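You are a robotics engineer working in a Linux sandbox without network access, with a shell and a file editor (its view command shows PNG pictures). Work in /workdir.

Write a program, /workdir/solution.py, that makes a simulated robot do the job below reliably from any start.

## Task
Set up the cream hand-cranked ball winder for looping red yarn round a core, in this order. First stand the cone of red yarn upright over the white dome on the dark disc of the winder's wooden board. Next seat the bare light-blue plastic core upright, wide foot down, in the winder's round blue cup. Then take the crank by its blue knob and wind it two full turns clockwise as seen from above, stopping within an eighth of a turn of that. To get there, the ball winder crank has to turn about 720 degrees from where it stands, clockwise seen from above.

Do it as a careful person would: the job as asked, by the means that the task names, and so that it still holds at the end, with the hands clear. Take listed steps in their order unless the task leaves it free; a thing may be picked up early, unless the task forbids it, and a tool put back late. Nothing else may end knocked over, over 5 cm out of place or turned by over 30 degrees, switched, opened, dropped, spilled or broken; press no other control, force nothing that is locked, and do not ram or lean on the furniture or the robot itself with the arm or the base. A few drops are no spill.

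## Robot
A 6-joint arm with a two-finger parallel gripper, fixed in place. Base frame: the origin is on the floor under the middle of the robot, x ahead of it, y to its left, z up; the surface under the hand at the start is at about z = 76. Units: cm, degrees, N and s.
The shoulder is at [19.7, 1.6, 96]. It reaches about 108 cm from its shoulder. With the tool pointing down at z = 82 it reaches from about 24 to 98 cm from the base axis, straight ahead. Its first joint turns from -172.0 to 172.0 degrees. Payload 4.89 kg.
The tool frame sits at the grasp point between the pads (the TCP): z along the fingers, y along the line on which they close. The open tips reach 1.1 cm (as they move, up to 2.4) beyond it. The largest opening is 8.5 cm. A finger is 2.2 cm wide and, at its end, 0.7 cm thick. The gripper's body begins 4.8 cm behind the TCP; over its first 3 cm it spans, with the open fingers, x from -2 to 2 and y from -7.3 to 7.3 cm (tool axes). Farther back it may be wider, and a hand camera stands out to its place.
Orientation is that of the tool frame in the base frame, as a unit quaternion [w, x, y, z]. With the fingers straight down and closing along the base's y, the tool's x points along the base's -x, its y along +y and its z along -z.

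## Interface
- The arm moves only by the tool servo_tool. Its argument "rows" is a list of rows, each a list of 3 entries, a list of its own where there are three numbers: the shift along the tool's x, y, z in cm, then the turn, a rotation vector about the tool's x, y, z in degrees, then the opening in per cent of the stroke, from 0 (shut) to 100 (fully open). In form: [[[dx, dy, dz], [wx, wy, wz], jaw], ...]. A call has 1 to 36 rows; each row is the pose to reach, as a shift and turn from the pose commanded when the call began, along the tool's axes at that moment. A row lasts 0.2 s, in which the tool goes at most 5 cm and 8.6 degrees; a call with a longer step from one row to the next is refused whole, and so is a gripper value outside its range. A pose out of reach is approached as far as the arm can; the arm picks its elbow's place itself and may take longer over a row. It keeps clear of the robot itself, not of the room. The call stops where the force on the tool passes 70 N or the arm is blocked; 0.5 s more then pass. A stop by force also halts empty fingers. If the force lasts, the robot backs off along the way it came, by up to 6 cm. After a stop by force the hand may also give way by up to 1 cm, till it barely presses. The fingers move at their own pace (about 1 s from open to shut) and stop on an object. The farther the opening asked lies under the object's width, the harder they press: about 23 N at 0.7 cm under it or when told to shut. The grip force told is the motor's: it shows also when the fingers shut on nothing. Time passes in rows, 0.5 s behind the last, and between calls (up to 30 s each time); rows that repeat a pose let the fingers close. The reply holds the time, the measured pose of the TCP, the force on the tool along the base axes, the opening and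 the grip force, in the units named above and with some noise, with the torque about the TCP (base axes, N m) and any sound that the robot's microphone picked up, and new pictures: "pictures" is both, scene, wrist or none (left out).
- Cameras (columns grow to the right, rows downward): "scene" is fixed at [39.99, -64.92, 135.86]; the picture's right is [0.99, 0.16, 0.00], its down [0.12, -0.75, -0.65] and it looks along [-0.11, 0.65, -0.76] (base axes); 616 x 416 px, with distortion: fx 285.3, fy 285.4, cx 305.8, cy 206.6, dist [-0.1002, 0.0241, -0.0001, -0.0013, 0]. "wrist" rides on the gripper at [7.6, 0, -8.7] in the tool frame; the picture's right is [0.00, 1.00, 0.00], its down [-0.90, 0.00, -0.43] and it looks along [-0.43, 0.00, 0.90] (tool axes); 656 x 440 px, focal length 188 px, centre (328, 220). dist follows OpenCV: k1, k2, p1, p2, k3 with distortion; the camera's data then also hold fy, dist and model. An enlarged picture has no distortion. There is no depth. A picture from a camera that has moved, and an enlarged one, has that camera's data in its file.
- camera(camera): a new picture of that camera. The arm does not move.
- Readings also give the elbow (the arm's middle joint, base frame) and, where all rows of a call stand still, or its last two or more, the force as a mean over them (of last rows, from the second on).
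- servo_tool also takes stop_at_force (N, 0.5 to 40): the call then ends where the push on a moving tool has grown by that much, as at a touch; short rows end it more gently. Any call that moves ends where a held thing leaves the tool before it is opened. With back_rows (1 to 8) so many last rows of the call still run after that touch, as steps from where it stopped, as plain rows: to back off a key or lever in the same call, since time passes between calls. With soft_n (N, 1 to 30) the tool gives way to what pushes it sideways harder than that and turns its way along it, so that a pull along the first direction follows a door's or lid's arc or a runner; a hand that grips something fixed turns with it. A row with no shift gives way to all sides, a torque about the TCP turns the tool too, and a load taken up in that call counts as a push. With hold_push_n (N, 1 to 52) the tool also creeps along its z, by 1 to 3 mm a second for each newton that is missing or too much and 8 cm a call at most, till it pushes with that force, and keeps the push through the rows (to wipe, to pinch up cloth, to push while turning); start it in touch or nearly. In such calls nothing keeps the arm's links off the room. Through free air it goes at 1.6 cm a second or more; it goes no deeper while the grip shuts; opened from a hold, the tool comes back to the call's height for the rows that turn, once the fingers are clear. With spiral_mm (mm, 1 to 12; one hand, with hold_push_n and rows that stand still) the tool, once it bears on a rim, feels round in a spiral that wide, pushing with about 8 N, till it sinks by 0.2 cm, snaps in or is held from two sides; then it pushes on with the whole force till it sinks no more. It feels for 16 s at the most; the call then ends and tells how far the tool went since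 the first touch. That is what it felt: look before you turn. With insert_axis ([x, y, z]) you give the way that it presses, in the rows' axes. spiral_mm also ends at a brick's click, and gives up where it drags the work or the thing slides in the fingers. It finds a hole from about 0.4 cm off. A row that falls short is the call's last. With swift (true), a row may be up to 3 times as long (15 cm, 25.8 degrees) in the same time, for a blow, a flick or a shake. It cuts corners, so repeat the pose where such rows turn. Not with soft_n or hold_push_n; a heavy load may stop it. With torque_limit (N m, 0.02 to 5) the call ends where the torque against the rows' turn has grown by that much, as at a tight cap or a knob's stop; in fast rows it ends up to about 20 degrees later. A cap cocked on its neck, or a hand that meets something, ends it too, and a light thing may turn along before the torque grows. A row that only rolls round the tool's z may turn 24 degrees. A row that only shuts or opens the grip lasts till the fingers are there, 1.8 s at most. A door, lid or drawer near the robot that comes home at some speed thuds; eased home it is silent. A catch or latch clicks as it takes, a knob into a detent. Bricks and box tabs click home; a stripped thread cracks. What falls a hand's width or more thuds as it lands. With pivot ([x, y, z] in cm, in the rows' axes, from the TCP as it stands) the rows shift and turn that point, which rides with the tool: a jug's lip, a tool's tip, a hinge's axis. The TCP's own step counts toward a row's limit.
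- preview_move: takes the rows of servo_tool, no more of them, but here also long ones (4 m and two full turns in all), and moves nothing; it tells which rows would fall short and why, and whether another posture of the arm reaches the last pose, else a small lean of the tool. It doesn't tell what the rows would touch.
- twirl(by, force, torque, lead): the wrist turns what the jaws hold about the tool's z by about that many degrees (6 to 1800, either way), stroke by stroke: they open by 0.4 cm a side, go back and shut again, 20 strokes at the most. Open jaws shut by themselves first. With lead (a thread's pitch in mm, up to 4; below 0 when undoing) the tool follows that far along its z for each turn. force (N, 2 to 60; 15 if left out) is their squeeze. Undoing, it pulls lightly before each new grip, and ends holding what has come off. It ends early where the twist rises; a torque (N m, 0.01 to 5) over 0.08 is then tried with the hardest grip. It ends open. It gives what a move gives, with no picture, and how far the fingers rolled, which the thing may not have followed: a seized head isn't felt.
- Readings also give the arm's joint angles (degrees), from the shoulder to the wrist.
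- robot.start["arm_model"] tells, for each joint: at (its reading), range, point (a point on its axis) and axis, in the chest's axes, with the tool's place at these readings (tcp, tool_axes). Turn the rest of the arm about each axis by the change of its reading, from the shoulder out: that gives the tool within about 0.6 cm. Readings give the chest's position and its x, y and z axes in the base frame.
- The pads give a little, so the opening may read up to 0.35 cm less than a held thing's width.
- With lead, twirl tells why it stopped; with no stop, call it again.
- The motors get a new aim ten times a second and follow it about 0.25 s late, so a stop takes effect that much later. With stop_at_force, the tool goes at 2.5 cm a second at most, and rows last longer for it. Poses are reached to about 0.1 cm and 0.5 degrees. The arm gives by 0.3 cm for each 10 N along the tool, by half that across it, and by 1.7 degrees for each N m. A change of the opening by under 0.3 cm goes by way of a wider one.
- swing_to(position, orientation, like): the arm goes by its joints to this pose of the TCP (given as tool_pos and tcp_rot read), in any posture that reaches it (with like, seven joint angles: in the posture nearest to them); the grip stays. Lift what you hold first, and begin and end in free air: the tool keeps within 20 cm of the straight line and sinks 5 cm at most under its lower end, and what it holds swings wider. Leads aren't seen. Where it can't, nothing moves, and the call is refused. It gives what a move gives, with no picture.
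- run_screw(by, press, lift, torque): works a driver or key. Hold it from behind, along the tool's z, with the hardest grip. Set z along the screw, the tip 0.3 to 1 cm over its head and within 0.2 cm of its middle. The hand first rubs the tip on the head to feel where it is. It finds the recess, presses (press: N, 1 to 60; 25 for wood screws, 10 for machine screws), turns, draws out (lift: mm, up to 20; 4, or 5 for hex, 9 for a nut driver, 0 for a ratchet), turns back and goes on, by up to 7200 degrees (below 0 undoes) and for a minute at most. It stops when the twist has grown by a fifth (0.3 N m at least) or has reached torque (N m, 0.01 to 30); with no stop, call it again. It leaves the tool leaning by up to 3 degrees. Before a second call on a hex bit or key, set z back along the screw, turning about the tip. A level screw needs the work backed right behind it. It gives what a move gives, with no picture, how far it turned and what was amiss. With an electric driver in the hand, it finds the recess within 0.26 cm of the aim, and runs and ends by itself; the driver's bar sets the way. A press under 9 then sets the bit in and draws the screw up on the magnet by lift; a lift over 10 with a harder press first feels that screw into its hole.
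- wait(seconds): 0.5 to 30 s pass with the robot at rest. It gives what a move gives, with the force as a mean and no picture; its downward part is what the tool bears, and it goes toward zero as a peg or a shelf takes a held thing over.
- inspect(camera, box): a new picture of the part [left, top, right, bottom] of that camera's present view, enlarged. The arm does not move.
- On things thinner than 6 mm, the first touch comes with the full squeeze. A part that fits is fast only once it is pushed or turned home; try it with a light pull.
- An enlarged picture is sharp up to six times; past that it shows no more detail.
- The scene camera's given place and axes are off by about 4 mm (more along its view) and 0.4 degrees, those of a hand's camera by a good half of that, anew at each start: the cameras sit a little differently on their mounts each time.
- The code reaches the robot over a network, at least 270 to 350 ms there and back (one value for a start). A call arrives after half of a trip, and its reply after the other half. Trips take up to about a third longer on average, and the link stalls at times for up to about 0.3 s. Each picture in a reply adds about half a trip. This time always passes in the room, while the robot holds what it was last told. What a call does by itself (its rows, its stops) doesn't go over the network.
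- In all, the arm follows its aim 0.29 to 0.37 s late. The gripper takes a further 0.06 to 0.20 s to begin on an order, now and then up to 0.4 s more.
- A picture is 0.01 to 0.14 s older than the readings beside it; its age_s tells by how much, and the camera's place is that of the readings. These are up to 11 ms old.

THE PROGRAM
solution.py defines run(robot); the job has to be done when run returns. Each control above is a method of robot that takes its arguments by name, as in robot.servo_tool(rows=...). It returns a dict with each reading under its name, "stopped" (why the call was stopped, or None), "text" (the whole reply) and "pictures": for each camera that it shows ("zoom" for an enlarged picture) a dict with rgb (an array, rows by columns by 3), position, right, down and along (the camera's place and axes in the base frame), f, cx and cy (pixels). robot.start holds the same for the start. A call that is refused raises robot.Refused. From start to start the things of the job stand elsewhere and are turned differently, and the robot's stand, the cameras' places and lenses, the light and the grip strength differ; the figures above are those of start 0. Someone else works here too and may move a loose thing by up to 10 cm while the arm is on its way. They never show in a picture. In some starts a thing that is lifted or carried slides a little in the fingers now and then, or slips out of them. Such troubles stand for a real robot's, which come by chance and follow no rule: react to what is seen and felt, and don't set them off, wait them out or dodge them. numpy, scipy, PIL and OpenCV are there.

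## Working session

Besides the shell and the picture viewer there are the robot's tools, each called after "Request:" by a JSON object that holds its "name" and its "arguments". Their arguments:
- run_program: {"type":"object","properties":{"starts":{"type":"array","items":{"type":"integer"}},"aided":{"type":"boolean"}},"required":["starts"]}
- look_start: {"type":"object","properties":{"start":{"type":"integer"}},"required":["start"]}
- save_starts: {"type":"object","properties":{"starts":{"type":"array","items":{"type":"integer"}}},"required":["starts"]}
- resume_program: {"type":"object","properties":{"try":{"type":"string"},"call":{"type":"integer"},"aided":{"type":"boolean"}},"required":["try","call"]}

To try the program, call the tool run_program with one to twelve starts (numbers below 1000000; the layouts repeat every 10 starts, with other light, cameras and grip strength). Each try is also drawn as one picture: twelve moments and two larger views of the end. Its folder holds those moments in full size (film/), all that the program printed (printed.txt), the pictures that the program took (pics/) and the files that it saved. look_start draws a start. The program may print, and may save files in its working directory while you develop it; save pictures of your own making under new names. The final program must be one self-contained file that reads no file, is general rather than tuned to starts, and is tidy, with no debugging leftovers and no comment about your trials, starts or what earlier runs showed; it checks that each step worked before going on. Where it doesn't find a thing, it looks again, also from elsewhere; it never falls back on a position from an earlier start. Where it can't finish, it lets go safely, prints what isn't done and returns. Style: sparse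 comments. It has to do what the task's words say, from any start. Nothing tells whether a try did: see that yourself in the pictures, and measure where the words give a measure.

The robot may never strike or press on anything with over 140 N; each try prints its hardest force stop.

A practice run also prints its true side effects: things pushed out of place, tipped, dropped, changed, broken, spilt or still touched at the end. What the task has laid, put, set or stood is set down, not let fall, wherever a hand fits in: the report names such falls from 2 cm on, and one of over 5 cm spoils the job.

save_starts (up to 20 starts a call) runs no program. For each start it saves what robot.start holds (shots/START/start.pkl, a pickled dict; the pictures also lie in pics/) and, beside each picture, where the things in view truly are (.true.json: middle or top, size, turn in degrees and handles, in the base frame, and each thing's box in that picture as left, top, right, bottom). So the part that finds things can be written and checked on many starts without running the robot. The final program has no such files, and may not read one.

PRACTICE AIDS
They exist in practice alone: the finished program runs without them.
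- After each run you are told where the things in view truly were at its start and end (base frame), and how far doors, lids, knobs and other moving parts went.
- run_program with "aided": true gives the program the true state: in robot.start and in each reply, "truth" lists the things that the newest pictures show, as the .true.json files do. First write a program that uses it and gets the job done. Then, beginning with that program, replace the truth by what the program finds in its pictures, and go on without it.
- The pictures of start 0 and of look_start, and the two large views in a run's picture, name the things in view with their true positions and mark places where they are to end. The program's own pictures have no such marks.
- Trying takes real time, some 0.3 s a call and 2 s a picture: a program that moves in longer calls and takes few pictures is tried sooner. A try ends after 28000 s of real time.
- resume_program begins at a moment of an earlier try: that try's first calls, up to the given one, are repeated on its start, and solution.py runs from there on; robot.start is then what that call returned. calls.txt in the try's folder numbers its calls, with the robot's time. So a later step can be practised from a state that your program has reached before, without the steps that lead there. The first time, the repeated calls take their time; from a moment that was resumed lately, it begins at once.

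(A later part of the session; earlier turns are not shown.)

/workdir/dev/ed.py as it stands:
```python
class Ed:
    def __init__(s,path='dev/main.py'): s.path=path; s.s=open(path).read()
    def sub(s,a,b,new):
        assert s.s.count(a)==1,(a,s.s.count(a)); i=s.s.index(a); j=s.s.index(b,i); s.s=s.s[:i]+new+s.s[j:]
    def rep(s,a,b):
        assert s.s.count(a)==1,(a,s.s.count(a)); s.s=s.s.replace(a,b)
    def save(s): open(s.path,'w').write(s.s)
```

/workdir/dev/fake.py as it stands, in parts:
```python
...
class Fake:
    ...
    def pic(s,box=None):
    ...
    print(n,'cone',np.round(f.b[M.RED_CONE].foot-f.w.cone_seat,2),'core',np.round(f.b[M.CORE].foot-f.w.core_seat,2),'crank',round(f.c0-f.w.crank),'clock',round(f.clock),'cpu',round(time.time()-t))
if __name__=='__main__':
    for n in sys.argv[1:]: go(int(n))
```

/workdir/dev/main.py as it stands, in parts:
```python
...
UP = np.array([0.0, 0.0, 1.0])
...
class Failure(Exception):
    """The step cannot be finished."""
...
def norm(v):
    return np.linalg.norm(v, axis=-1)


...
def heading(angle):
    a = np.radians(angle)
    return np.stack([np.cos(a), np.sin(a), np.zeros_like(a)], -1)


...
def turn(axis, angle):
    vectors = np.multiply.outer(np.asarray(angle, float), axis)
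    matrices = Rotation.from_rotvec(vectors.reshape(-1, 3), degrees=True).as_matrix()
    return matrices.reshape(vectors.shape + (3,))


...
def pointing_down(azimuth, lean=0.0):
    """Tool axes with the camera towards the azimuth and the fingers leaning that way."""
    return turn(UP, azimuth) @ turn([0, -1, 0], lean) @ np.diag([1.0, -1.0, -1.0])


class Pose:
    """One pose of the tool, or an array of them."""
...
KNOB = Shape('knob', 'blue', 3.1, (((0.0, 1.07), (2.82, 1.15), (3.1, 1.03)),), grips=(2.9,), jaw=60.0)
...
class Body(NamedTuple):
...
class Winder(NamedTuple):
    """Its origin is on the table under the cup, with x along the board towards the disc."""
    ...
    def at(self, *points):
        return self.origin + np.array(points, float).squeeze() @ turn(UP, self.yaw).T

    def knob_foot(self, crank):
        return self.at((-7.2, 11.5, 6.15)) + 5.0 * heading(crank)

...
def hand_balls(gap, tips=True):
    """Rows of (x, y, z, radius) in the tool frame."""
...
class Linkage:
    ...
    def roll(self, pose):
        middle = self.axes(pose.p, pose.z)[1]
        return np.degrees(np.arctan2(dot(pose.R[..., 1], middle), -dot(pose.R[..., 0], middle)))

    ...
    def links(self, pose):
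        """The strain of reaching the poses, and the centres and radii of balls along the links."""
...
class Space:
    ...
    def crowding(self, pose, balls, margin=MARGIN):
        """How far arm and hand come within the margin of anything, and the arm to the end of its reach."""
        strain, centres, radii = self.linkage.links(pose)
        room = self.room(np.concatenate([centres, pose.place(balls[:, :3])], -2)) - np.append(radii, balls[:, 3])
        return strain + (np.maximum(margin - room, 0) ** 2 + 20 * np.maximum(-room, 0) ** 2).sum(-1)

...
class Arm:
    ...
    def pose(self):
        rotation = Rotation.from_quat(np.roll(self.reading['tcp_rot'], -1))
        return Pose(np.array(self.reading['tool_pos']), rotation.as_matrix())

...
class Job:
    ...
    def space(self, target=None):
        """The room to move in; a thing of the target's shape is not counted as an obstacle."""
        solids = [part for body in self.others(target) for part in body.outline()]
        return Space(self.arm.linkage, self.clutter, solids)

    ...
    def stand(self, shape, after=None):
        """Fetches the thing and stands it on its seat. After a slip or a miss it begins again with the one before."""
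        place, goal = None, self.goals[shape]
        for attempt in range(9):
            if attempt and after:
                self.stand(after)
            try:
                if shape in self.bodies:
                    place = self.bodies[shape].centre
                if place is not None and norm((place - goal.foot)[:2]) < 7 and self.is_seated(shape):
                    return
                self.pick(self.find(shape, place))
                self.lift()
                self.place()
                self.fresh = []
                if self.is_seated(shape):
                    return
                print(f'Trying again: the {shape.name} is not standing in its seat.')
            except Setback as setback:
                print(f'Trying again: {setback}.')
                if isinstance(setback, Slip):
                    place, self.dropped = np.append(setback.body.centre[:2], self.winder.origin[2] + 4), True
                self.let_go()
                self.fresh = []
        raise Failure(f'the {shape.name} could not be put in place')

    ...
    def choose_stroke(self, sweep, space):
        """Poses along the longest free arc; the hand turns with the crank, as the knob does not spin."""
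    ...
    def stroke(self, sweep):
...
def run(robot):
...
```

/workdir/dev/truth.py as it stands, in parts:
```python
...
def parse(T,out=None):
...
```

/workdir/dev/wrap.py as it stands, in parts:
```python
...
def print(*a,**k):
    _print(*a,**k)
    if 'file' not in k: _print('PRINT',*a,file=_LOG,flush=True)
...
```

```bash
cd /workdir; cat > dev/t24.py <<'E'
import sys; sys.path.insert(0,'dev')
from fake import *
for n in range(10):
    f=Fake(n); R=M.turn(M.UP,f.w.yaw); W=lambda p:np.round((p-f.w.origin)@R,0)[:2]
    print(n,'yaw',round(f.w.yaw),'cup',np.round(f.w.origin[:2]),'shoulder',W(f.L.shoulder),np.round(f.L.shoulder),'red',W(f.b[M.RED_CONE].foot),'blue',W(f.b[M.BLUE_CONE].foot),'core',W(f.b[M.CORE].foot),'reach',round(M.norm((f.b[M.CORE].foot-f.L.shoulder)[:2])),'tool',W(f.pose.p),np.round(f.pose.p))
E
python dev/t24.py
```

```text
0 yaw -45 cup [ 56. -22.] shoulder [-51. -20.] [ 6.  0. 96.] red [ -7. -19.] blue [  5. -16.] core [27. 19.] reach 87 tool [ -5. -39.] [ 25. -46. 110.]
1 yaw 0 cup [ 45. -51.] shoulder [-39.  51.] [ 6.  0. 96.] red [ -9. -26.] blue [ 10. -10.] core [39. 27.] reach 82 tool [-7. 29.] [ 38. -22. 112.]
2 yaw -45 cup [ 56. -15.] shoulder [-46. -25.] [ 6. -0. 96.] red [ -6. -21.] blue [  7. -16.] core [26. 14.] reach 82 tool [-32.  19.] [ 47.  21. 113.]
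3 yaw -45 cup [ 56. -22.] shoulder [-51. -20.] [ 6.  0. 96.] red [ -5. -20.] blue [ 18. -16.] core [23. 14.] reach 81 tool [ -4. -12.] [ 44. -28. 112.]
4 yaw -45 cup [ 56. -22.] shoulder [-51. -20.] [ 6.  0. 96.] red [  8. -23.] blue [ 18. -16.] core [30. -6.] reach 82 tool [ -0. -25.] [ 38. -40. 114.]
5 yaw -45 cup [ 56. -22.] shoulder [-51. -20.] [ 6.  0. 96.] red [ -1. -21.] blue [ 16. -16.] core [35.  9.] reach 91 tool [ -2. -38.] [ 28. -48. 107.]
6 yaw -45 cup [ 60. -18.] shoulder [-51. -25.] [ 6.  0. 96.] red [ -5. -22.] blue [  7. -16.] core [19. 24.] reach 85 tool [  9. -33.] [ 42. -48. 106.]
7 yaw -45 cup [ 60. -18.] shoulder [-51. -25.] [ 6. -0. 96.] red [ -4. -25.] blue [ 15. -16.] core [32. 15.] reach 92 tool [-11.   5.] [ 56.  -8. 114.]
8 yaw -45 cup [ 60. -18.] shoulder [-51. -25.] [ 6.  0. 96.] red [  2. -21.] blue [ 13. -16.] core [42.  7.] reach 98 tool [  3. -40.] [ 33. -49. 113.]
9 yaw -45 cup [ 60. -18.] shoulder [-51. -25.] [ 6.  0. 96.] red [-10. -29.] blue [  7. -16.] core [33. 14.] reach 93 tool [-12. -33.] [ 27. -33. 112.]
```

```bash
cd /workdir; cat > dev/t25.py <<'E'
import sys,io,contextlib; sys.path.insert(0,'dev')
from fake import *
def make(seed):
    r=np.random.default_rng(seed); f=Fake(seed%10)
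    while True:
        d=r.uniform(46,72); az=r.uniform(-60,60); side=r.uniform(115,225)
        o=f.L.shoulder*(1,1,0)+d*M.heading(az)+76*M.UP; w=M.Winder(o,az+180-side,0); w=w._replace(crank=w.yaw+r.choice([90,r.uniform(0,360)]))
        red=w.at((r.uniform(-10,12),r.uniform(-32,-16),0)); blue=w.at((r.uniform(3,19),r.uniform(-18,-9.8),0)); core=w.at((r.uniform(18,44),r.uniform(-8,30),0))
        if r.random()<.2: red,core=core,red
        uv=lambda p:(p-w.origin)@M.turn(M.UP,w.yaw)
        if M.norm(red-blue)<11 or M.norm(core-blue)<11 or any(uv(p)[0]<23.5 and -9<uv(p)[1]<19.5 for p in (core,red)): continue
        if all(38<M.norm((p-f.L.shoulder)[:2])<98 for p in (core,red)): break
    f.w=w; f.c0=w.crank; f.t['yaw']=w.yaw+180
    f.b={sh:M.Body(sh,p) for sh,p in ((M.RED_CONE,red),(M.BLUE_CONE,blue),(M.CORE,core))}
    f.pose=M.Pose(w.at((r.uniform(-10,15),r.uniform(-10,10),62)),M.pointing_down(r.uniform(0,360),-25)); scene=f.pic()
    while True:
        p=w.at((r.uniform(-32,10),r.uniform(-40,30),r.uniform(30,38))); f.pose=M.Pose(p,M.pointing_down(180))
        if f.L.links(f.pose)[0]==0: break
    f.start.update(tool_pos=p.tolist(),tcp_rot=np.roll(Rotation.from_matrix(f.pose.R).as_quat(),1).tolist(),pictures=dict(scene=scene,wrist=f.pic()))
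    return f,f'd={d:.0f} az={az:.0f} side={side:.0f} red={np.round(uv(red)[:2])} core={np.round(uv(core)[:2])} reach={M.norm((red-f.L.shoulder)[:2]):.0f},{M.norm((core-f.L.shoulder)[:2]):.0f}'
def one(seed):
    f,note=make(seed); out=io.StringIO(); t=time.time()
    try:
        with contextlib.redirect_stdout(out): M.run(f)
    except Exception as e:
        import traceback; out.write(traceback.format_exc()[-400:])
    ok=M.norm(f.b[M.RED_CONE].foot-f.w.cone_seat)<.6 and M.norm(f.b[M.CORE].foot-f.w.core_seat)<.6 and abs(f.c0-f.w.crank-720)<20
    txt=out.getvalue().strip().replace('\n',' | ').replace('Trying again: ','')
    return seed,ok,note,txt,round(f.clock)
if __name__=='__main__':
    from multiprocessing import Pool
    n=0
    for seed,ok,note,txt,clock in Pool(2).imap(one,range(int(sys.argv[1]),int(sys.argv[2]))):
        n+=1
        if not ok or not txt.startswith('Done'): print(seed,ok,note,txt[:420],flush=True)
    print('ran',n)
E
export OMP_NUM_THREADS=1; timeout 3000 python dev/t25.py 0 60
```

```text
18 False d=46 az=51 side=129 red=[  3. -23.] core=[28. 25.] reach=67,59 Stopped: there is no room to turn the crank. Not done: wind the crank two turns.
21 False d=46 az=-29 side=167 red=[ -1. -29.] core=[37. 11.] reach=59,82 Stopped: there is no room to turn the crank. Not done: wind the crank two turns.
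25 False d=50 az=-60 side=139 red=[ -6. -16.] core=[24. 21.] reach=59,63 Stopped: there is no room to turn the crank. Not done: wind the crank two turns.
30 False d=52 az=-9 side=125 red=[  9. -27.] core=[33.  2.] reach=80,76 Stopped: there is no room to turn the crank. Not done: wind the crank two turns.
45 False d=47 az=24 side=161 red=[ -8. -30.] core=[36. 19.] reach=58,81 Stopped: there is no room to turn the crank. Not done: wind the crank two turns.
Still running in the background as job /tmp/bash_jobs.1000/f46b2b025c7b (pid 6999).
```

```bash
cd /workdir; J=/tmp/bash_jobs.1000/f46b2b025c7b; cat $J/stdout; cat $J/stderr | tail -5; ls $J; cat $J/rc 2>/dev/null; cmp solution.py dev/main.py && echo same; pgrep -af t25
```

```text
18 False d=46 az=51 side=129 red=[  3. -23.] core=[28. 25.] reach=67,59 Stopped: there is no room to turn the crank. Not done: wind the crank two turns.
21 False d=46 az=-29 side=167 red=[ -1. -29.] core=[37. 11.] reach=59,82 Stopped: there is no room to turn the crank. Not done: wind the crank two turns.
25 False d=50 az=-60 side=139 red=[ -6. -16.] core=[24. 21.] reach=59,63 Stopped: there is no room to turn the crank. Not done: wind the crank two turns.
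30 False d=52 az=-9 side=125 red=[  9. -27.] core=[33.  2.] reach=80,76 Stopped: there is no room to turn the crank. Not done: wind the crank two turns.
45 False d=47 az=24 side=161 red=[ -8. -30.] core=[36. 19.] reach=58,81 Stopped: there is no room to turn the crank. Not done: wind the crank two turns.
53 False d=46 az=26 side=151 red=[  5. -19.] core=[38.  3.] reach=61,81 Stopped: there is no room to turn the crank. Not done: wind the crank two turns.
54 False d=52 az=2 side=124 red=[  0. -21.] core=[42. 10.] reach=71,78 Stopped: there is no room to turn the crank. Not done: wind the crank two turns.
ran 60
pid
rc
stderr
stdout
waiter
0
same
```

```bash
cd /workdir; cat > dev/t26.py <<'E'
import sys; sys.path.insert(0,'dev')
from t25 import *
for seed in (18,21,25,30,45,53,54):
    f,note=make(seed); a=np.arange(0,360,5.)
    out=[]
    for lean in (0,12,24):
        P=M.Pose(f.w.knob_foot(a)+2.9*M.UP,M.pointing_down(a+[[180],[0]],np.array([[-lean],[lean]])))
        out.append(int(5*(f.L.links(P)[0].min(0)>1).sum()))
    print(seed,'nearest knob',round(M.norm((f.w.knob_foot(a)-f.L.shoulder)[:,:2]).min(),1),'degrees out of reach at lean 0/12/24:',out)
E
python dev/t26.py
```

```text
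18 nearest knob 27.8 degrees out of reach at lean 0/12/24: [205, 360, 210]
21 nearest knob 32.6 degrees out of reach at lean 0/12/24: [90, 0, 130]
25 nearest knob 32.4 degrees out of reach at lean 0/12/24: [95, 0, 130]
30 nearest knob 33.6 degrees out of reach at lean 0/12/24: [60, 0, 105]
45 nearest knob 32.6 degrees out of reach at lean 0/12/24: [90, 0, 130]
53 nearest knob 30.1 degrees out of reach at lean 0/12/24: [150, 115, 175]
54 nearest knob 33.2 degrees out of reach at lean 0/12/24: [70, 0, 115]
```

```bash
cd /workdir; python - <<'E'
import sys; sys.path.insert(0,'dev')
from ed import Ed
e=Ed()
e.sub('    def choose_stroke(self, sweep, space):','    def stroke(self','''    def choose_stroke(self, sweep, space):
        """Poses along the longest free arc, leaning only where need be.

        The hand turns with the crank, as the knob does not spin.
        """
        angles = self.winder.crank - np.linspace(0, sweep, 2 + int(abs(sweep) / 5))
        sides, leans = (grid.reshape(-1, 1) for grid in np.meshgrid((180, 0), (0, 12, -12, 24, -24)))
        R = pointing_down(angles + sides, leans)
        arcs = Pose(self.winder.knob_foot(angles) + KNOB.grips[0] * UP - 1.2 * (UP + R[..., 2]), R)
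        rolls = self.arm.linkage.roll(arcs)
        free = space.crowding(arcs, hand_balls(KNOB.width, tips=False), 1.0) < 0.05
        lengths = np.cumprod(free & (abs(rolls - rolls[:, :1] - np.linspace(0, sweep, len(angles))) < 90), 1).sum(1)
        best = np.argmax((lengths - 1) / (1 + abs(leans[:, 0])))
        if lengths[best] < 2:
            raise Failure('there is no room to turn the crank')
        return arcs[best, :lengths[best]], angles[:lengths[best]]

''')
e.rep('''        for _ in range(12):
            self.winder = self.winder._replace(crank=self''','''        for _ in range(20):
            self.winder = self.winder._replace(crank=self''')
e.save()
E
cat > dev/t27.py <<'E'
import sys; sys.path.insert(0,'dev')
from t25 import *
cs=M.Job.choose_stroke
def spy(s,*a):
    r=cs(s,*a); print(f'{r[1][0]-r[1][-1]:.0f}@{np.degrees(np.arccos(min(1,-r[0].z[0,2]))):.0f}',end=' '); return r
M.Job.choose_stroke=spy
from multiprocessing import Pool
for r in Pool(2).imap(one,[int(a) for a in sys.argv[1:]]): print(r[0],r[1],r[3][:300],flush=True)
E
OMP_NUM_THREADS=1 python dev/t27.py 18 21 25 30 45 53 54 0 1 2
```

```text
18 False 84@24 Stopped: there is no room to turn the crank. Not done: wind the crank two turns.
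21 True 45@0 233@12 129@0 233@12 79@0 Done: the crank has turned 720 degrees.
25 True 253@0 239@12 124@0 104@12 Done: the crank has turned 720 degrees.
30 True 290@0 220@12 140@0 70@12 Done: the crank has turned 720 degrees.
45 True 225@0 235@12 125@0 135@12 Done: the crank has turned 720 degrees.
53 True 55@12 155@0 205@12 155@0 150@12 Done: the crank has turned 720 degrees.
54 True 45@0 224@12 139@0 224@12 89@0 Done: the crank has turned 720 degrees.
0 True 109@0 179@0 179@0 179@0 75@0 Done: the crank has turned 720 degrees.
1 True 318@0 179@0 184@0 40@0 Done: the crank has turned 720 degrees.
2 True 234@0 174@0 184@0 129@0 Done: the crank has turned 720 degrees.
```

```bash
cd /workdir; sed 's/np.meshgrid((180, 0), (0, 12, -12, 24, -24))/np.meshgrid((180, 0), (12, -12) if self.wound < 300 else (24, -24))/' dev/main.py > /tmp/m.py; diff /tmp/m.py dev/main.py | head -5; cat /tmp/m.py dev/wrap.py > solution.py
```

```text
1256c1256
<         sides, leans = (grid.reshape(-1, 1) for grid in np.meshgrid((180, 0), (12, -12) if self.wound < 300 else (24, -24)))
---
>         sides, leans = (grid.reshape(-1, 1) for grid in np.meshgrid((180, 0), (0, 12, -12, 24, -24)))
```

Request:
{"name": "run_program", "arguments": {"starts": [2,11], "aided": true}}

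```text
start 2: the program ran to its end; ended at 367 s after 124 calls; force stops 0; side effects: none; picture: runs/020_start2/film.png
truly, at the start (base frame, cm): small yarn cone middle [37.3, -25.3, 84.7], turned -176.0 degrees; ball winder cone seat top [66.1, -22.3, 77.8], turned 135.0 degrees; ball winder core middle [84.3, -24.0, 80.7], turned 128.0 degrees; ball winder chuck top [56.0, -15.0, 81.4], turned 135.0 degrees; ball winder crank middle [61.5, 0.7, 82.3], turned to 0.0 degrees (shut 0.0, open 360.0); ball winder guide arm middle [45.9, -9.2, 86.8], turned to 0.0 degrees (shut 0.0, open 75.0)
truly, at the end (base frame, cm): small yarn cone middle [66.0, -22.4, 86.5], turned -146.0 degrees; ball winder cone seat top [66.1, -22.3, 77.8], turned 135.0 degrees; ball winder core middle [56.0, -14.9, 86.1], turned 98.0 degrees; ball winder chuck top [56.0, -15.0, 81.4], turned 135.0 degrees; ball winder crank middle [61.5, 0.7, 82.3], turned to 720.1 degrees (shut 0.0, open 360.0); ball winder guide arm middle [45.9, -9.2, 86.8], turned to 0.0 degrees (shut 0.0, open 75.0); ball winder chuck middle [56.0, -15.0, 81.1], turned to 2880.5 degrees (shut 0.0, open 360.0); small yarn cone middle [49.3, -30.9, 84.7], turned 135.0 degrees
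truly, parts that move: ball winder crank turns from 0 (shut) to 360 (open) degrees: 0 at the start, -1.1 to 720.1 on the way, 720.1 at the end; ball winder guide arm turns from 0 (shut) to 75 (open) degrees: 0 at the start, 0 to 0 on the way, 0 at the end; ball winder chuck turns from 0 (shut) to 360 (open) degrees: 0 at the start, -4.5 to 2880.5 on the way, 2880.5 at the end; spool winder guide arm turns from 0 (shut) to 75 (open) degrees: 0 at the start, 0 to 0 on the way, 0 at the end; spool winder run key slides from 0 (shut) to 2 (open) mm: -0 at the start, -0 to -0 on the way, -0 at the end; counter zero key slides from 0 (shut) to 2 (open) mm: -0 at the start, -0 to -0 on the way, -0 at the end; spool winder chuck turns from 0 (shut) to 360 (open) degrees: -0 at the start, -0 to -0 on the way, -0 at the end
Done: the crank has turned 720 degrees.

start 11: the program ran to its end; ended at 377 s after 121 calls; force stops 0; side effects: none; picture: runs/020_start11/film.png
truly, at the start (base frame, cm): small yarn cone middle [36.1, -77.2, 84.7], turned 2.0 degrees; ball winder cone seat top [57.5, -49.0, 77.8], turned 180.0 degrees; ball winder core middle [83.9, -24.4, 80.7], turned 117.0 degrees; ball winder chuck top [45.2, -51.0, 81.4], turned 180.0 degrees; ball winder crank middle [38.0, -36.0, 82.3], turned to 0.0 degrees (shut 0.0, open 360.0); ball winder chuck middle [45.2, -51.0, 81.1], turned to 0.0 degrees (shut 0.0, open 360.0); ball winder guide arm middle [34.0, -54.0, 86.8], turned to 0.0 degrees (shut 0.0, open 75.0); small yarn cone middle [55.0, -60.7, 84.8], turned 180.0 degrees
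truly, at the end (base frame, cm): small yarn cone middle [57.4, -48.9, 86.5], turned 32.0 degrees; ball winder core middle [45.3, -51.1, 86.1], turned -43.0 degrees; ball winder chuck top [45.2, -51.0, 81.4], turned 180.0 degrees; ball winder crank middle [38.1, -36.0, 82.3], turned to 721.3 degrees (shut 0.0, open 360.0); ball winder guide arm middle [34.0, -54.0, 86.8], turned to 0.0 degrees (shut 0.0, open 75.0); ball winder chuck middle [45.2, -51.0, 81.1], turned to 2885.2 degrees (shut 0.0, open 360.0); small yarn cone middle [55.0, -60.7, 84.8], turned 180.0 degrees
truly, parts that move: ball winder crank turns from 0 (shut) to 360 (open) degrees: 0 at the start, -0.1 to 721.3 on the way, 721.3 at the end; ball winder chuck turns from 0 (shut) to 360 (open) degrees: 0 at the start, -0.2 to 2885.2 on the way, 2885.2 at the end; ball winder guide arm turns from 0 (shut) to 75 (open) degrees: 0 at the start, 0 to 0 on the way, 0 at the end; spool winder guide arm turns from 0 (shut) to 75 (open) degrees: 0 at the start, 0 to 0 on the way, 0 at the end; spool winder run key slides from 0 (shut) to 2 (open) mm: -0 at the start, -0 to -0 on the way, -0 at the end; counter zero key slides from 0 (shut) to 2 (open) mm: -0 at the start, -0 to -0 on the way, -0 at the end; spool winder chuck turns from 0 (shut) to 360 (open) degrees: -0 at the start, -0 to -0 on the way, -0 at the end
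Done: the crank has turned 721 degrees.
```

```bash
cd /workdir; cp dev/main.py solution.py; cp dev/main.py dev/main_v5.py; awk 'length>120' solution.py; grep -nE '^\s*#' solution.py | grep -v -- '-----'; grep -nE 'open\(|import os|pickle|truth|environ|print\(' solution.py; python - <<'E'
import ast,re,glob,numpy as np
src=open('solution.py').read(); t=ast.parse(src)
names=[n.name for n in ast.walk(t) if isinstance(n,(ast.FunctionDef,ast.ClassDef))]+[a.asname or a.name for n in ast.walk(t) if isinstance(n,(ast.Import,ast.ImportFrom)) for a in n.names]+[x.id for n in t.body if isinstance(n,ast.Assign) for x in n.targets if isinstance(x,ast.Name)]
print('unused',[n for n in set(names) if len(re.findall(r'\b'+re.escape(n)+r'\b',src))<2 and not n.startswith('__')])
for f in ast.walk(t):
    if isinstance(f,ast.FunctionDef):
        st={n.id for n in ast.walk(f) if isinstance(n,ast.Name) and isinstance(n.ctx,ast.Store)}|{a.arg for a in f.args.args}; ld={n.id for n in ast.walk(f) if isinstance(n,ast.Name) and isinstance(n.ctx,ast.Load)}
        if st-ld-{'_','self'}: print(f.name,st-ld-{'_','self'})
for f in sorted(glob.glob('runs/01*/log.txt')):
    last=None
    for l in open(f):
        if l.startswith(('PRINT','picked')): last=None
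        if l.startswith('hold'):
            p=np.array(eval(re.search(r'\[[^]]*\]',l).group()))
            if last is not None and np.linalg.norm((p-last)[:2])>3 and p[2]>82: print(f,last,p)
            last=p
E
```

```text
227:# Spots on and beside the winder, by the colour that they show.
282:        # Blue plastic looks pale where it faces the light.
659:        # A bulky thing may carry posts and wires that have no colour.
1007:        # One shot tells little about the distance of a fallen thing.
1033:        # A grip that is awkward at the seat means putting the thing down again; end on, the camera sees it badly.
1073:        # The pads centre the thing between them.
1093:        # The thing tapers, so the fingers close up as far as it slides.
1148:            # The grip is checked beside the seat, where the thing stands out from its background.
1184:                print(f'Trying again: the {shape.name} is not standing in its seat.')
1186:                print(f'Trying again: {setback}.')
1200:                print(f'While putting down: {setback}.')
1297:                print(f'Trying again: {setback}.')
1321:            print(f'Left as it is: {failure}.')
1347:        print(f'Done: the crank has turned {job.wound:.0f} degrees.')
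1349:        print(f'Stopped: {failure}. Not done: {job.undone()}.')
1354:            print(f'The hand could not be taken clear: {trouble}.')
unused ['run']
runs/011_start22/log.txt [ 84.4 -24.2  83.2] [ 78.9 -29.4  83.2]
runs/011_start25/log.txt [ 87.6 -40.2  83.3] [ 82.5 -41.   83.3]
runs/012_start33/log.txt [ 82.1 -28.7  83.3] [ 79.8 -36.9  83.3]
runs/014_start38/log.txt [ 94.3 -43.1  83.8] [ 95.3 -36.7  82.4]
runs/015_start17/log.txt [ 84.  -15.6  82.4] [ 89.  -18.1  82.4]
runs/015_start39/log.txt [ 92.9 -32.6  82.4] [ 97.9 -24.3  83.8]
runs/018_start27/log.txt [ 93.3 -30.7  82.4] [ 86.2 -35.   82.4]
runs/018_start40/log.txt [ 88.9 -27.5  82.4] [ 80.8 -32.3  82.4]
```

Request:
{"name": "run_program", "arguments": {"starts": [112,113,114,115,116,117,118,119,120,121]}}

```text
start 112: the program ran to its end; ended at 376 s after 126 calls; force stops 0; side effects: none; picture: runs/021_start112/film.png
truly, at the start (base frame, cm): small yarn cone middle [37.3, -25.3, 84.7], turned -176.0 degrees; ball winder cone seat top [66.1, -22.3, 77.8], turned 135.0 degrees; ball winder core middle [84.3, -24.0, 80.7], turned 128.0 degrees; ball winder chuck top [56.0, -15.0, 81.4], turned 135.0 degrees; ball winder crank middle [61.5, 0.7, 82.3], turned to 0.0 degrees (shut 0.0, open 360.0); ball winder guide arm middle [45.9, -9.2, 86.8], turned to 0.0 degrees (shut 0.0, open 75.0); ball winder chuck middle [56.0, -15.0, 81.1], turned to 0.0 degrees (shut 0.0, open 360.0)
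truly, at the end (base frame, cm): small yarn cone middle [65.9, -22.4, 86.5], turned -131.0 degrees; ball winder core middle [56.0, -14.9, 86.1], turned 116.0 degrees; ball winder chuck top [56.0, -15.0, 81.4], turned 135.0 degrees; ball winder crank middle [61.5, 0.7, 82.3], turned to 720.4 degrees (shut 0.0, open 360.0); ball winder guide arm middle [45.9, -9.2, 86.8], turned to 0.0 degrees (shut 0.0, open 75.0); ball winder chuck middle [56.0, -15.0, 81.1], turned to 2881.5 degrees (shut 0.0, open 360.0); small yarn cone middle [49.3, -30.9, 84.7], turned 135.0 degrees; spool winder guide arm middle [54.4, -52.3, 89.0], turned to 0.0 degrees (shut 0.0, open 75.0)
truly, parts that move: ball winder crank turns from 0 (shut) to 360 (open) degrees: 0 at the start, 0 to 720.4 on the way, 720.4 at the end; ball winder guide arm turns from 0 (shut) to 75 (open) degrees: 0 at the start, 0 to 0 on the way, 0 at the end; ball winder chuck turns from 0 (shut) to 360 (open) degrees: 0 at the start, 0 to 2881.8 on the way, 2881.5 at the end; spool winder guide arm turns from 0 (shut) to 75 (open) degrees: 0 at the start, 0 to 0 on the way, 0 at the end; spool winder run key slides from 0 (shut) to 2 (open) mm: -0 at the start, -0 to -0 on the way, -0 at the end; counter zero key slides from 0 (shut) to 2 (open) mm: -0 at the start, -0 to -0 on the way, -0 at the end; spool winder chuck turns from 0 (shut) to 360 (open) degrees: -0 at the start, -0 to -0 on the way, -0 at the end
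Done: the crank has turned 719 degrees.

start 113: the program ran to its end; ended at 353 s after 117 calls; force stops 0; side effects: none; picture: runs/021_start113/film.png
truly, at the start (base frame, cm): small yarn cone middle [38.5, -32.2, 84.7], turned -35.0 degrees; ball winder cone seat top [66.1, -29.3, 77.8], turned 135.0 degrees; ball winder core middle [82.2, -28.4, 80.7], turned -149.0 degrees; ball winder chuck top [56.0, -22.1, 81.4], turned 135.0 degrees; ball winder crank middle [61.5, -6.4, 82.3], turned to 0.0 degrees (shut 0.0, open 360.0); ball winder guide arm middle [45.9, -16.3, 86.8], turned to 0.0 degrees (shut 0.0, open 75.0); ball winder chuck middle [56.0, -22.1, 81.1], turned to 0.0 degrees (shut 0.0, open 360.0); small yarn cone middle [57.3, -46.0, 84.7], turned 135.0 degrees; spool winder guide arm middle [54.4, -59.4, 89.0], turned to 0.0 degrees (shut 0.0, open 75.0); spool winder run key middle [65.1, -58.0, 82.4], slid to -0.0 (shut 0.0, open 0.2)
truly, at the end (base frame, cm): small yarn cone middle [65.9, -29.2, 86.5], turned 10.0 degrees; ball winder cone seat top [66.1, -29.3, 77.8], turned 135.0 degrees; ball winder core middle [56.1, -22.2, 86.1], turned -124.0 degrees; ball winder chuck top [56.0, -22.1, 81.4], turned 135.0 degrees; ball winder crank middle [61.5, -6.3, 82.3], turned to 719.0 degrees (shut 0.0, open 360.0); ball winder guide arm middle [45.9, -16.3, 86.8], turned to 0.0 degrees (shut 0.0, open 75.0); ball winder chuck middle [56.0, -22.1, 81.1], turned to 2875.9 degrees (shut 0.0, open 360.0); small yarn cone middle [57.3, -46.0, 84.7], turned 135.0 degrees; spool winder guide arm middle [54.4, -59.4, 89.0], turned to 0.0 degrees (shut 0.0, open 75.0)
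truly, parts that move: ball winder crank turns from 0 (shut) to 360 (open) degrees: 0 at the start, -1.2 to 719 on the way, 719 at the end; ball winder guide arm turns from 0 (shut) to 75 (open) degrees: 0 at the start, 0 to 0 on the way, 0 at the end; ball winder chuck turns from 0 (shut) to 360 (open) degrees: 0 at the start, -4.8 to 2875.9 on the way, 2875.9 at the end; spool winder guide arm turns from 0 (shut) to 75 (open) degrees: 0 at the start, 0 to 0 on the way, 0 at the end; spool winder run key slides from 0 (shut) to 2 (open) mm: -0 at the start, -0 to -0 on the way, -0 at the end; counter zero key slides from 0 (shut) to 2 (open) mm: -0 at the start, -0 to -0 on the way, -0 at the end; spool winder chuck turns from 0 (shut) to 360 (open) degrees: -0 at the start, -0 to -0 on the way, -0 at the end
Done: the crank has turned 719 degrees.

start 114: the program ran to its end; ended at 357 s after 117 calls; force stops 0; side effects: none; picture: runs/021_start114/film.png
truly, at the start (base frame, cm): small yarn cone middle [45.0, -44.3, 84.7], turned -133.0 degrees; ball winder cone seat top [66.1, -29.3, 77.8], turned 135.0 degrees; ball winder core middle [73.5, -47.4, 80.7], turned 114.0 degrees; ball winder chuck top [56.0, -22.1, 81.4], turned 135.0 degrees; ball winder crank middle [61.5, -6.4, 82.3], turned to 0.0 degrees (shut 0.0, open 360.0); ball winder guide arm middle [45.9, -16.3, 86.8], turned to 0.0 degrees (shut 0.0, open 75.0); ball winder chuck middle [56.0, -22.1, 81.1], turned to 0.0 degrees (shut 0.0, open 360.0); small yarn cone middle [57.3, -46.0, 84.7], turned 135.0 degrees; spool winder guide arm middle [54.4, -59.4, 89.0], turned to 0.0 degrees (shut 0.0, open 75.0); spool winder run key middle [65.1, -58.0, 82.4],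 slid to -0.0 (shut 0.0, open 0.2)
truly, at the end (base frame, cm): small yarn cone middle [65.8, -29.3, 86.5], turned -88.0 degrees; ball winder core middle [56.0, -22.0, 86.1], turned 157.0 degrees; ball winder chuck top [56.0, -22.1, 81.4], turned 135.0 degrees; ball winder crank middle [61.5, -6.3, 82.3], turned to 719.4 degrees (shut 0.0, open 360.0); ball winder guide arm middle [45.9, -16.3, 86.8], turned to 0.0 degrees (shut 0.0, open 75.0); ball winder chuck middle [56.0, -22.1, 81.1], turned to 2877.5 degrees (shut 0.0, open 360.0); small yarn cone middle [57.3, -46.0, 84.7], turned 135.0 degrees; spool winder guide arm middle [54.4, -59.4, 89.0], turned to 0.0 degrees (shut 0.0, open 75.0)
truly, parts that move: ball winder crank turns from 0 (shut) to 360 (open) degrees: 0 at the start, -3.8 to 719.4 on the way, 719.4 at the end; ball winder guide arm turns from 0 (shut) to 75 (open) degrees: 0 at the start, 0 to 0 on the way, 0 at the end; ball winder chuck turns from 0 (shut) to 360 (open) degrees: 0 at the start, -15.2 to 2877.5 on the way, 2877.5 at the end; spool winder guide arm turns from 0 (shut) to 75 (open) degrees: 0 at the start, 0 to 0 on the way, 0 at the end; spool winder run key slides from 0 (shut) to 2 (open) mm: -0 at the start, -0 to -0 on the way, -0 at the end; counter zero key slides from 0 (shut) to 2 (open) mm: -0 at the start, -0 to -0 on the way, -0 at the end; spool winder chuck turns from 0 (shut) to 360 (open) degrees: -0 at the start, -0 to -0 on the way, -0 at the end
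Done: the crank has turned 719 degrees.

start 115: the program ran to its end; ended at 370 s after 122 calls; force stops 0; side effects: none; picture: runs/021_start115/film.png
truly, at the start (base frame, cm): small yarn cone middle [40.3, -36.5, 84.7], turned 16.0 degrees; ball winder cone seat top [66.1, -29.3, 77.8], turned 135.0 degrees; ball winder core middle [87.5, -40.3, 80.7], turned 32.0 degrees; ball winder chuck top [56.0, -22.1, 81.4], turned 135.0 degrees; ball winder crank middle [61.5, -6.3, 82.3], turned to 0.0 degrees (shut 0.0, open 360.0); ball winder guide arm middle [45.9, -16.3, 86.8], turned to 0.0 degrees (shut 0.0, open 75.0); ball winder chuck middle [56.0, -22.1, 81.1], turned to 0.0 degrees (shut 0.0, open 360.0); small yarn cone middle [55.9, -44.5, 84.7], turned 135.0 degrees
truly, at the end (base frame, cm): small yarn cone middle [66.1, -29.1, 86.5], turned 46.0 degrees; ball winder cone seat top [66.1, -29.3, 77.8], turned 135.0 degrees; ball winder core middle [56.0, -22.0, 86.1], turned 31.0 degrees; ball winder chuck top [56.0, -22.1, 81.4], turned 135.0 degrees; ball winder crank middle [61.5, -6.3, 82.3], turned to 719.6 degrees (shut 0.0, open 360.0); ball winder guide arm middle [45.9, -16.3, 86.8], turned to 0.0 degrees (shut 0.0, open 75.0); ball winder chuck middle [56.0, -22.1, 81.1], turned to 2878.4 degrees (shut 0.0, open 360.0); small yarn cone middle [55.9, -44.5, 84.7], turned 135.0 degrees; spool winder guide arm middle [54.4, -59.4, 89.0], turned to 0.0 degrees (shut 0.0, open 75.0)
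truly, parts that move: ball winder crank turns from 0 (shut) to 360 (open) degrees: 0 at the start, -1.3 to 719.6 on the way, 719.6 at the end; ball winder guide arm turns from 0 (shut) to 75 (open) degrees: 0 at the start, 0 to 0 on the way, 0 at the end; ball winder chuck turns from 0 (shut) to 360 (open) degrees: 0 at the start, -5.3 to 2878.4 on the way, 2878.4 at the end; spool winder guide arm turns from 0 (shut) to 75 (open) degrees: 0 at the start, 0 to 0 on the way, 0 at the end; spool winder run key slides from 0 (shut) to 2 (open) mm: -0 at the start, -0 to -0 on the way, -0 at the end; counter zero key slides from 0 (shut) to 2 (open) mm: -0 at the start, -0 to -0 on the way, -0 at the end; spool winder chuck turns from 0 (shut) to 360 (open) degrees: -0 at the start, -0 to -0 on the way, -0 at the end
Done: the crank has turned 719 degrees.

start 116: the program ran to its end; ended at 440 s after 145 calls; force stops 0; side effects: none; picture: runs/021_start116/film.png
truly, at the start (base frame, cm): small yarn cone middle [40.2, -30.9, 84.7], turned 57.0 degrees; ball winder cone seat top [69.7, -25.8, 77.8], turned 135.0 degrees; ball winder core middle [90.0, -14.9, 80.7], turned -67.0 degrees; ball winder chuck top [59.5, -18.5, 81.4], turned 135.0 degrees; ball winder crank middle [65.1, -2.8, 82.3], turned to 0.0 degrees (shut 0.0, open 360.0); ball winder guide arm middle [49.5, -12.7, 86.8], turned to 0.0 degrees (shut 0.0, open 75.0)
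truly, at the end (base frame, cm): small yarn cone middle [69.6, -25.8, 86.5], turned 87.0 degrees; ball winder core middle [59.7, -18.6, 86.1], turned -53.0 degrees; ball winder chuck top [59.5, -18.5, 81.4], turned 135.0 degrees; ball winder crank middle [65.1, -2.8, 82.3], turned to 719.7 degrees (shut 0.0, open 360.0); ball winder guide arm middle [49.5, -12.7, 86.8], turned to 0.0 degrees (shut 0.0, open 75.0); ball winder chuck middle [59.5, -18.5, 81.1], turned to 2878.7 degrees (shut 0.0, open 360.0); small yarn cone middle [52.9, -34.5, 84.7], turned 135.0 degrees; spool winder guide arm middle [58.0, -55.9, 89.0], turned to 0.0 degrees (shut 0.0, open 75.0)
truly, parts that move: ball winder crank turns from 0 (shut) to 360 (open) degrees: 0 at the start, -1.2 to 719.7 on the way, 719.7 at the end; ball winder guide arm turns from 0 (shut) to 75 (open) degrees: 0 at the start, 0 to 0 on the way, 0 at the end; ball winder chuck turns from 0 (shut) to 360 (open) degrees: 0 at the start, -4.7 to 2878.8 on the way, 2878.7 at the end; spool winder run key slides from 0 (shut) to 2 (open) mm: -0 at the start, -0 to -0 on the way, -0 at the end; spool winder guide arm turns from 0 (shut) to 75 (open) degrees: 0 at the start, 0 to 0 on the way, 0 at the end; counter zero key slides from 0 (shut) to 2 (open) mm: -0 at the start, -0 to -0 on the way, -0 at the end; spool winder chuck turns from 0 (shut) to 360 (open) degrees: -0 at the start, -0 to -0 on the way, -0 at the end
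Trying again: the red cone slid in the fingers.
Done: the crank has turned 719 degrees.

start 117: the program ran to its end; ended at 380 s after 122 calls; force stops 0; side effects: none; picture: runs/021_start117/film.png
truly, at the start (base frame, cm): small yarn cone middle [39.2, -33.0, 84.7], turned -58.0 degrees; ball winder cone seat top [69.6, -25.8, 77.8], turned 135.0 degrees; ball winder core middle [93.3, -30.5, 80.7], turned 93.0 degrees; ball winder chuck top [59.5, -18.5, 81.4], turned 135.0 degrees; ball winder crank middle [65.1, -2.8, 82.3], turned to 0.0 degrees (shut 0.0, open 360.0); ball winder guide arm middle [49.5, -12.7, 86.8], turned to 0.0 degrees (shut 0.0, open 75.0); small yarn cone middle [58.7, -40.3, 84.7], turned 135.0 degrees; ball winder chuck middle [59.5, -18.5, 81.1], turned to 0.0 degrees (shut 0.0, open 360.0); spool winder guide arm middle [58.0, -55.9, 89.0], turned to 0.0 degrees (shut 0.0, open 75.0); spool winder run key middle [68.6, -54.4, 82.4], slid to -0.0 (shut 0.0, open 0.2)
truly, at the end (base frame, cm): small yarn cone middle [69.7, -25.6, 86.5], turned -14.0 degrees; ball winder cone seat top [69.6, -25.8, 77.8], turned 135.0 degrees; ball winder core middle [59.5, -18.5, 86.1], turned 111.0 degrees; ball winder chuck top [59.5, -18.5, 81.4], turned 135.0 degrees; ball winder crank middle [65.1, -2.8, 82.3], turned to 720.6 degrees (shut 0.0, open 360.0); ball winder guide arm middle [49.5, -12.7, 86.8], turned to 0.0 degrees (shut 0.0, open 75.0); ball winder chuck middle [59.5, -18.5, 81.1], turned to 2882.2 degrees (shut 0.0, open 360.0); small yarn cone middle [58.7, -40.3, 84.7], turned 135.0 degrees
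truly, parts that move: ball winder crank turns from 0 (shut) to 360 (open) degrees: 0 at the start, -0.9 to 720.6 on the way, 720.6 at the end; ball winder guide arm turns from 0 (shut) to 75 (open) degrees: 0 at the start, 0 to 0 on the way, 0 at the end; ball winder chuck turns from 0 (shut) to 360 (open) degrees: 0 at the start, -3.5 to 2882.4 on the way, 2882.2 at the end; spool winder guide arm turns from 0 (shut) to 75 (open) degrees: 0 at the start, 0 to 0 on the way, 0 at the end; spool winder run key slides from 0 (shut) to 2 (open) mm: -0 at the start, -0 to -0 on the way, -0 at the end; counter zero key slides from 0 (shut) to 2 (open) mm: -0 at the start, -0 to -0 on the way, -0 at the end; spool winder chuck turns from 0 (shut) to 360 (open) degrees: -0 at the start, -0 to -0 on the way, -0 at the end
Done: the crank has turned 720 degrees.

start 118: the program ran to its end; ended at 384 s after 125 calls; force stops 0; side effects: none; picture: runs/021_start118/film.png
truly, at the start (base frame, cm): small yarn cone middle [45.5, -34.7, 84.7], turned -133.0 degrees; ball winder cone seat top [69.6, -25.8, 77.8], turned 135.0 degrees; ball winder core middle [94.0, -43.0, 80.7], turned -100.0 degrees; ball winder chuck top [59.5, -18.5, 81.4], turned 135.0 degrees; ball winder crank middle [65.1, -2.8, 82.3], turned to 0.0 degrees (shut 0.0, open 360.0); ball winder guide arm middle [49.5, -12.7, 86.8], turned to 0.0 degrees (shut 0.0, open 75.0); ball winder chuck middle [59.5, -18.5, 81.1], turned to 0.0 degrees (shut 0.0, open 360.0)
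truly, at the end (base frame, cm): small yarn cone middle [69.6, -25.9, 86.5], turned -103.0 degrees; ball winder cone seat top [69.6, -25.8, 77.8], turned 135.0 degrees; ball winder core middle [59.6, -18.5, 86.1], turned -85.0 degrees; ball winder chuck top [59.5, -18.5, 81.4], turned 135.0 degrees; ball winder crank middle [65.1, -2.8, 82.3], turned to 719.8 degrees (shut 0.0, open 360.0); ball winder guide arm middle [49.5, -12.7, 86.8], turned to 0.0 degrees (shut 0.0, open 75.0); ball winder chuck middle [59.5, -18.5, 81.1], turned to 2879.3 degrees (shut 0.0, open 360.0); small yarn cone middle [57.3, -38.9, 84.7], turned 135.0 degrees; spool winder guide arm middle [58.0, -55.9, 89.0], turned to 0.0 degrees (shut 0.0, open 75.0)
truly, parts that move: ball winder crank turns from 0 (shut) to 360 (open) degrees: 0 at the start, -2.6 to 719.8 on the way, 719.8 at the end; ball winder guide arm turns from 0 (shut) to 75 (open) degrees: 0 at the start, 0 to 0 on the way, 0 at the end; ball winder chuck turns from 0 (shut) to 360 (open) degrees: 0 at the start, -10.4 to 2879.3 on the way, 2879.3 at the end; spool winder guide arm turns from 0 (shut) to 75 (open) degrees: 0 at the start, 0 to 0 on the way, 0 at the end; spool winder run key slides from 0 (shut) to 2 (open) mm: -0 at the start, -0 to -0 on the way, -0 at the end; counter zero key slides from 0 (shut) to 2 (open) mm: -0 at the start, -0 to -0 on the way, -0 at the end; spool winder chuck turns from 0 (shut) to 360 (open) degrees: -0 at the start, -0 to -0 on the way, -0 at the end; desk lamp switch slides from 0 (shut) to 2 (open) mm: -0 at the start, -0 to -0 on the way, -0 at the end
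Done: the crank has turned 720 degrees.

start 119: the program ran to its end; ended at 373 s after 121 calls; force stops 0; side effects: feed cone was pushed out of place; picture: runs/021_start119/film.png
truly, at the start (base frame, cm): small yarn cone middle [31.3, -31.9, 84.7], turned -145.0 degrees; ball winder cone seat top [69.6, -25.8, 77.8], turned 135.0 degrees; ball winder core middle [92.8, -32.5, 80.7], turned -120.0 degrees; ball winder chuck top [59.5, -18.5, 81.4], turned 135.0 degrees; ball winder crank middle [65.1, -2.8, 82.3], turned to 0.0 degrees (shut 0.0, open 360.0); ball winder guide arm middle [49.5, -12.7, 86.8], turned to 0.0 degrees (shut 0.0, open 75.0); small yarn cone middle [53.0, -34.6, 84.7], turned 135.0 degrees; ball winder chuck middle [59.5, -18.5, 81.1], turned to 0.0 degrees (shut 0.0, open 360.0); spool winder guide arm middle [58.0, -55.9, 89.0], turned to 0.0 degrees (shut 0.0, open 75.0)
truly, at the end (base frame, cm): small yarn cone middle [69.7, -25.9, 86.5], turned -105.0 degrees; ball winder cone seat top [69.6, -25.8, 77.8], turned 135.0 degrees; ball winder core middle [59.7, -18.4, 86.1], turned -100.0 degrees; ball winder chuck top [59.5, -18.5, 81.4], turned 135.0 degrees; ball winder crank middle [65.1, -2.8, 82.3], turned to 720.5 degrees (shut 0.0, open 360.0); ball winder guide arm middle [49.5, -12.7, 86.8], turned to 0.0 degrees (shut 0.0, open 75.0); small yarn cone middle [54.7, -28.4, 84.7], turned -180.0 degrees; ball winder chuck middle [59.5, -18.5, 81.1], turned to 2881.9 degrees (shut 0.0, open 360.0)
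truly, parts that move: ball winder crank turns from 0 (shut) to 360 (open) degrees: 0 at the start, -0.7 to 720.5 on the way, 720.5 at the end; ball winder guide arm turns from 0 (shut) to 75 (open) degrees: 0 at the start, 0 to 0 on the way, 0 at the end; ball winder chuck turns from 0 (shut) to 360 (open) degrees: 0 at the start, -2.6 to 2881.9 on the way, 2881.9 at the end; spool winder guide arm turns from 0 (shut) to 75 (open) degrees: 0 at the start, 0 to 0 on the way, 0 at the end; spool winder run key slides from 0 (shut) to 2 (open) mm: -0 at the start, -0 to -0 on the way, -0 at the end; counter zero key slides from 0 (shut) to 2 (open) mm: -0 at the start, -0 to -0 on the way, -0 at the end; spool winder chuck turns from 0 (shut) to 360 (open) degrees: -0 at the start, -0 to -0 on the way, -0 at the end
Done: the crank has turned 720 degrees.

start 120: the program ran to its end; ended at 395 s after 128 calls; force stops 0; side effects: none; picture: runs/021_start120/film.png
truly, at the start (base frame, cm): small yarn cone middle [38.2, -30.7, 84.7], turned -135.0 degrees; ball winder cone seat top [66.1, -29.3, 77.8], turned 135.0 degrees; ball winder core middle [88.9, -27.5, 80.7], turned 82.0 degrees; ball winder chuck top [56.0, -22.1, 81.4], turned 135.0 degrees; ball winder crank middle [61.5, -6.4, 82.3], turned to 0.0 degrees (shut 0.0, open 360.0); ball winder guide arm middle [45.9, -16.3, 86.8], turned to 0.0 degrees (shut 0.0, open 75.0); ball winder chuck middle [56.0, -22.1, 81.1], turned to 0.0 degrees (shut 0.0, open 360.0); small yarn cone middle [47.9, -36.6, 84.7], turned 135.0 degrees
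truly, at the end (base frame, cm): small yarn cone middle [66.2, -29.2, 86.5], turned -96.0 degrees; ball winder cone seat top [66.1, -29.3, 77.8], turned 135.0 degrees; ball winder core middle [56.0, -22.0, 86.1], turned 54.0 degrees; ball winder chuck top [56.0, -22.1, 81.4], turned 135.0 degrees; ball winder crank middle [61.6, -6.4, 82.3], turned to 720.6 degrees (shut 0.0, open 360.0); ball winder guide arm middle [45.9, -16.3, 86.8], turned to 0.0 degrees (shut 0.0, open 75.0); ball winder chuck middle [56.0, -22.1, 81.1], turned to 2882.5 degrees (shut 0.0, open 360.0); small yarn cone middle [47.9, -36.6, 84.7], turned 135.0 degrees
truly, parts that move: ball winder crank turns from 0 (shut) to 360 (open) degrees: 0 at the start, -1.7 to 720.7 on the way, 720.6 at the end; ball winder guide arm turns from 0 (shut) to 75 (open) degrees: 0 at the start, 0 to 0 on the way, 0 at the end; ball winder chuck turns from 0 (shut) to 360 (open) degrees: 0 at the start, -6.8 to 2882.8 on the way, 2882.5 at the end; spool winder guide arm turns from 0 (shut) to 75 (open) degrees: 0 at the start, 0 to 0 on the way, 0 at the end; spool winder run key slides from 0 (shut) to 2 (open) mm: -0 at the start, -0 to -0 on the way, -0 at the end; counter zero key slides from 0 (shut) to 2 (open) mm: -0 at the start, -0 to -0 on the way, -0 at the end; spool winder chuck turns from 0 (shut) to 360 (open) degrees: -0 at the start, -0 to -0 on the way, -0 at the end
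Done: the crank has turned 720 degrees.

start 121: the program ran to its end; ended at 373 s after 129 calls; force stops 0; side effects: none; picture: runs/021_start121/film.png
truly, at the start (base frame, cm): small yarn cone middle [36.1, -77.2, 84.7], turned 2.0 degrees; ball winder cone seat top [57.5, -49.0, 77.8], turned -180.0 degrees; ball winder core middle [83.9, -24.4, 80.7], turned 117.0 degrees; ball winder chuck top [45.2, -51.0, 81.4], turned -180.0 degrees; ball winder crank middle [38.0, -36.0, 82.3], turned to 0.0 degrees (shut 0.0, open 360.0); ball winder guide arm middle [34.0, -54.0, 86.8], turned to 0.0 degrees (shut 0.0, open 75.0); ball winder chuck middle [45.2, -51.0, 81.1], turned to 0.0 degrees (shut 0.0, open 360.0)
truly, at the end (base frame, cm): small yarn cone middle [57.5, -48.9, 86.5], turned 62.0 degrees; ball winder core middle [45.3, -51.0, 86.1], turned 43.0 degrees; ball winder chuck top [45.2, -51.0, 81.4], turned -180.0 degrees; ball winder crank middle [38.0, -36.0, 82.3], turned to 719.9 degrees (shut 0.0, open 360.0); ball winder guide arm middle [34.0, -54.0, 86.8], turned to 0.0 degrees (shut 0.0, open 75.0); ball winder chuck middle [45.2, -51.0, 81.1], turned to 2879.7 degrees (shut 0.0, open 360.0); small yarn cone middle [55.0, -60.7, 84.8], turned 180.0 degrees
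truly, parts that move: ball winder crank turns from 0 (shut) to 360 (open) degrees: 0 at the start, -0.1 to 720 on the way, 719.9 at the end; ball winder guide arm turns from 0 (shut) to 75 (open) degrees: 0 at the start, 0 to 0 on the way, 0 at the end; ball winder chuck turns from 0 (shut) to 360 (open) degrees: 0 at the start, -0.3 to 2879.9 on the way, 2879.7 at the end; spool winder run key slides from 0 (shut) to 2 (open) mm: -0 at the start, -0 to -0 on the way, -0 at the end; spool winder guide arm turns from 0 (shut) to 75 (open) degrees: 0 at the start, 0 to 0 on the way, 0 at the end; counter zero key slides from 0 (shut) to 2 (open) mm: -0 at the start, -0 to -0 on the way, -0 at the end; spool winder chuck turns from 0 (shut) to 360 (open) degrees: -0 at the start, -0 to -0 on the way, -0 at the end
Done: the crank has turned 720 degrees.
```

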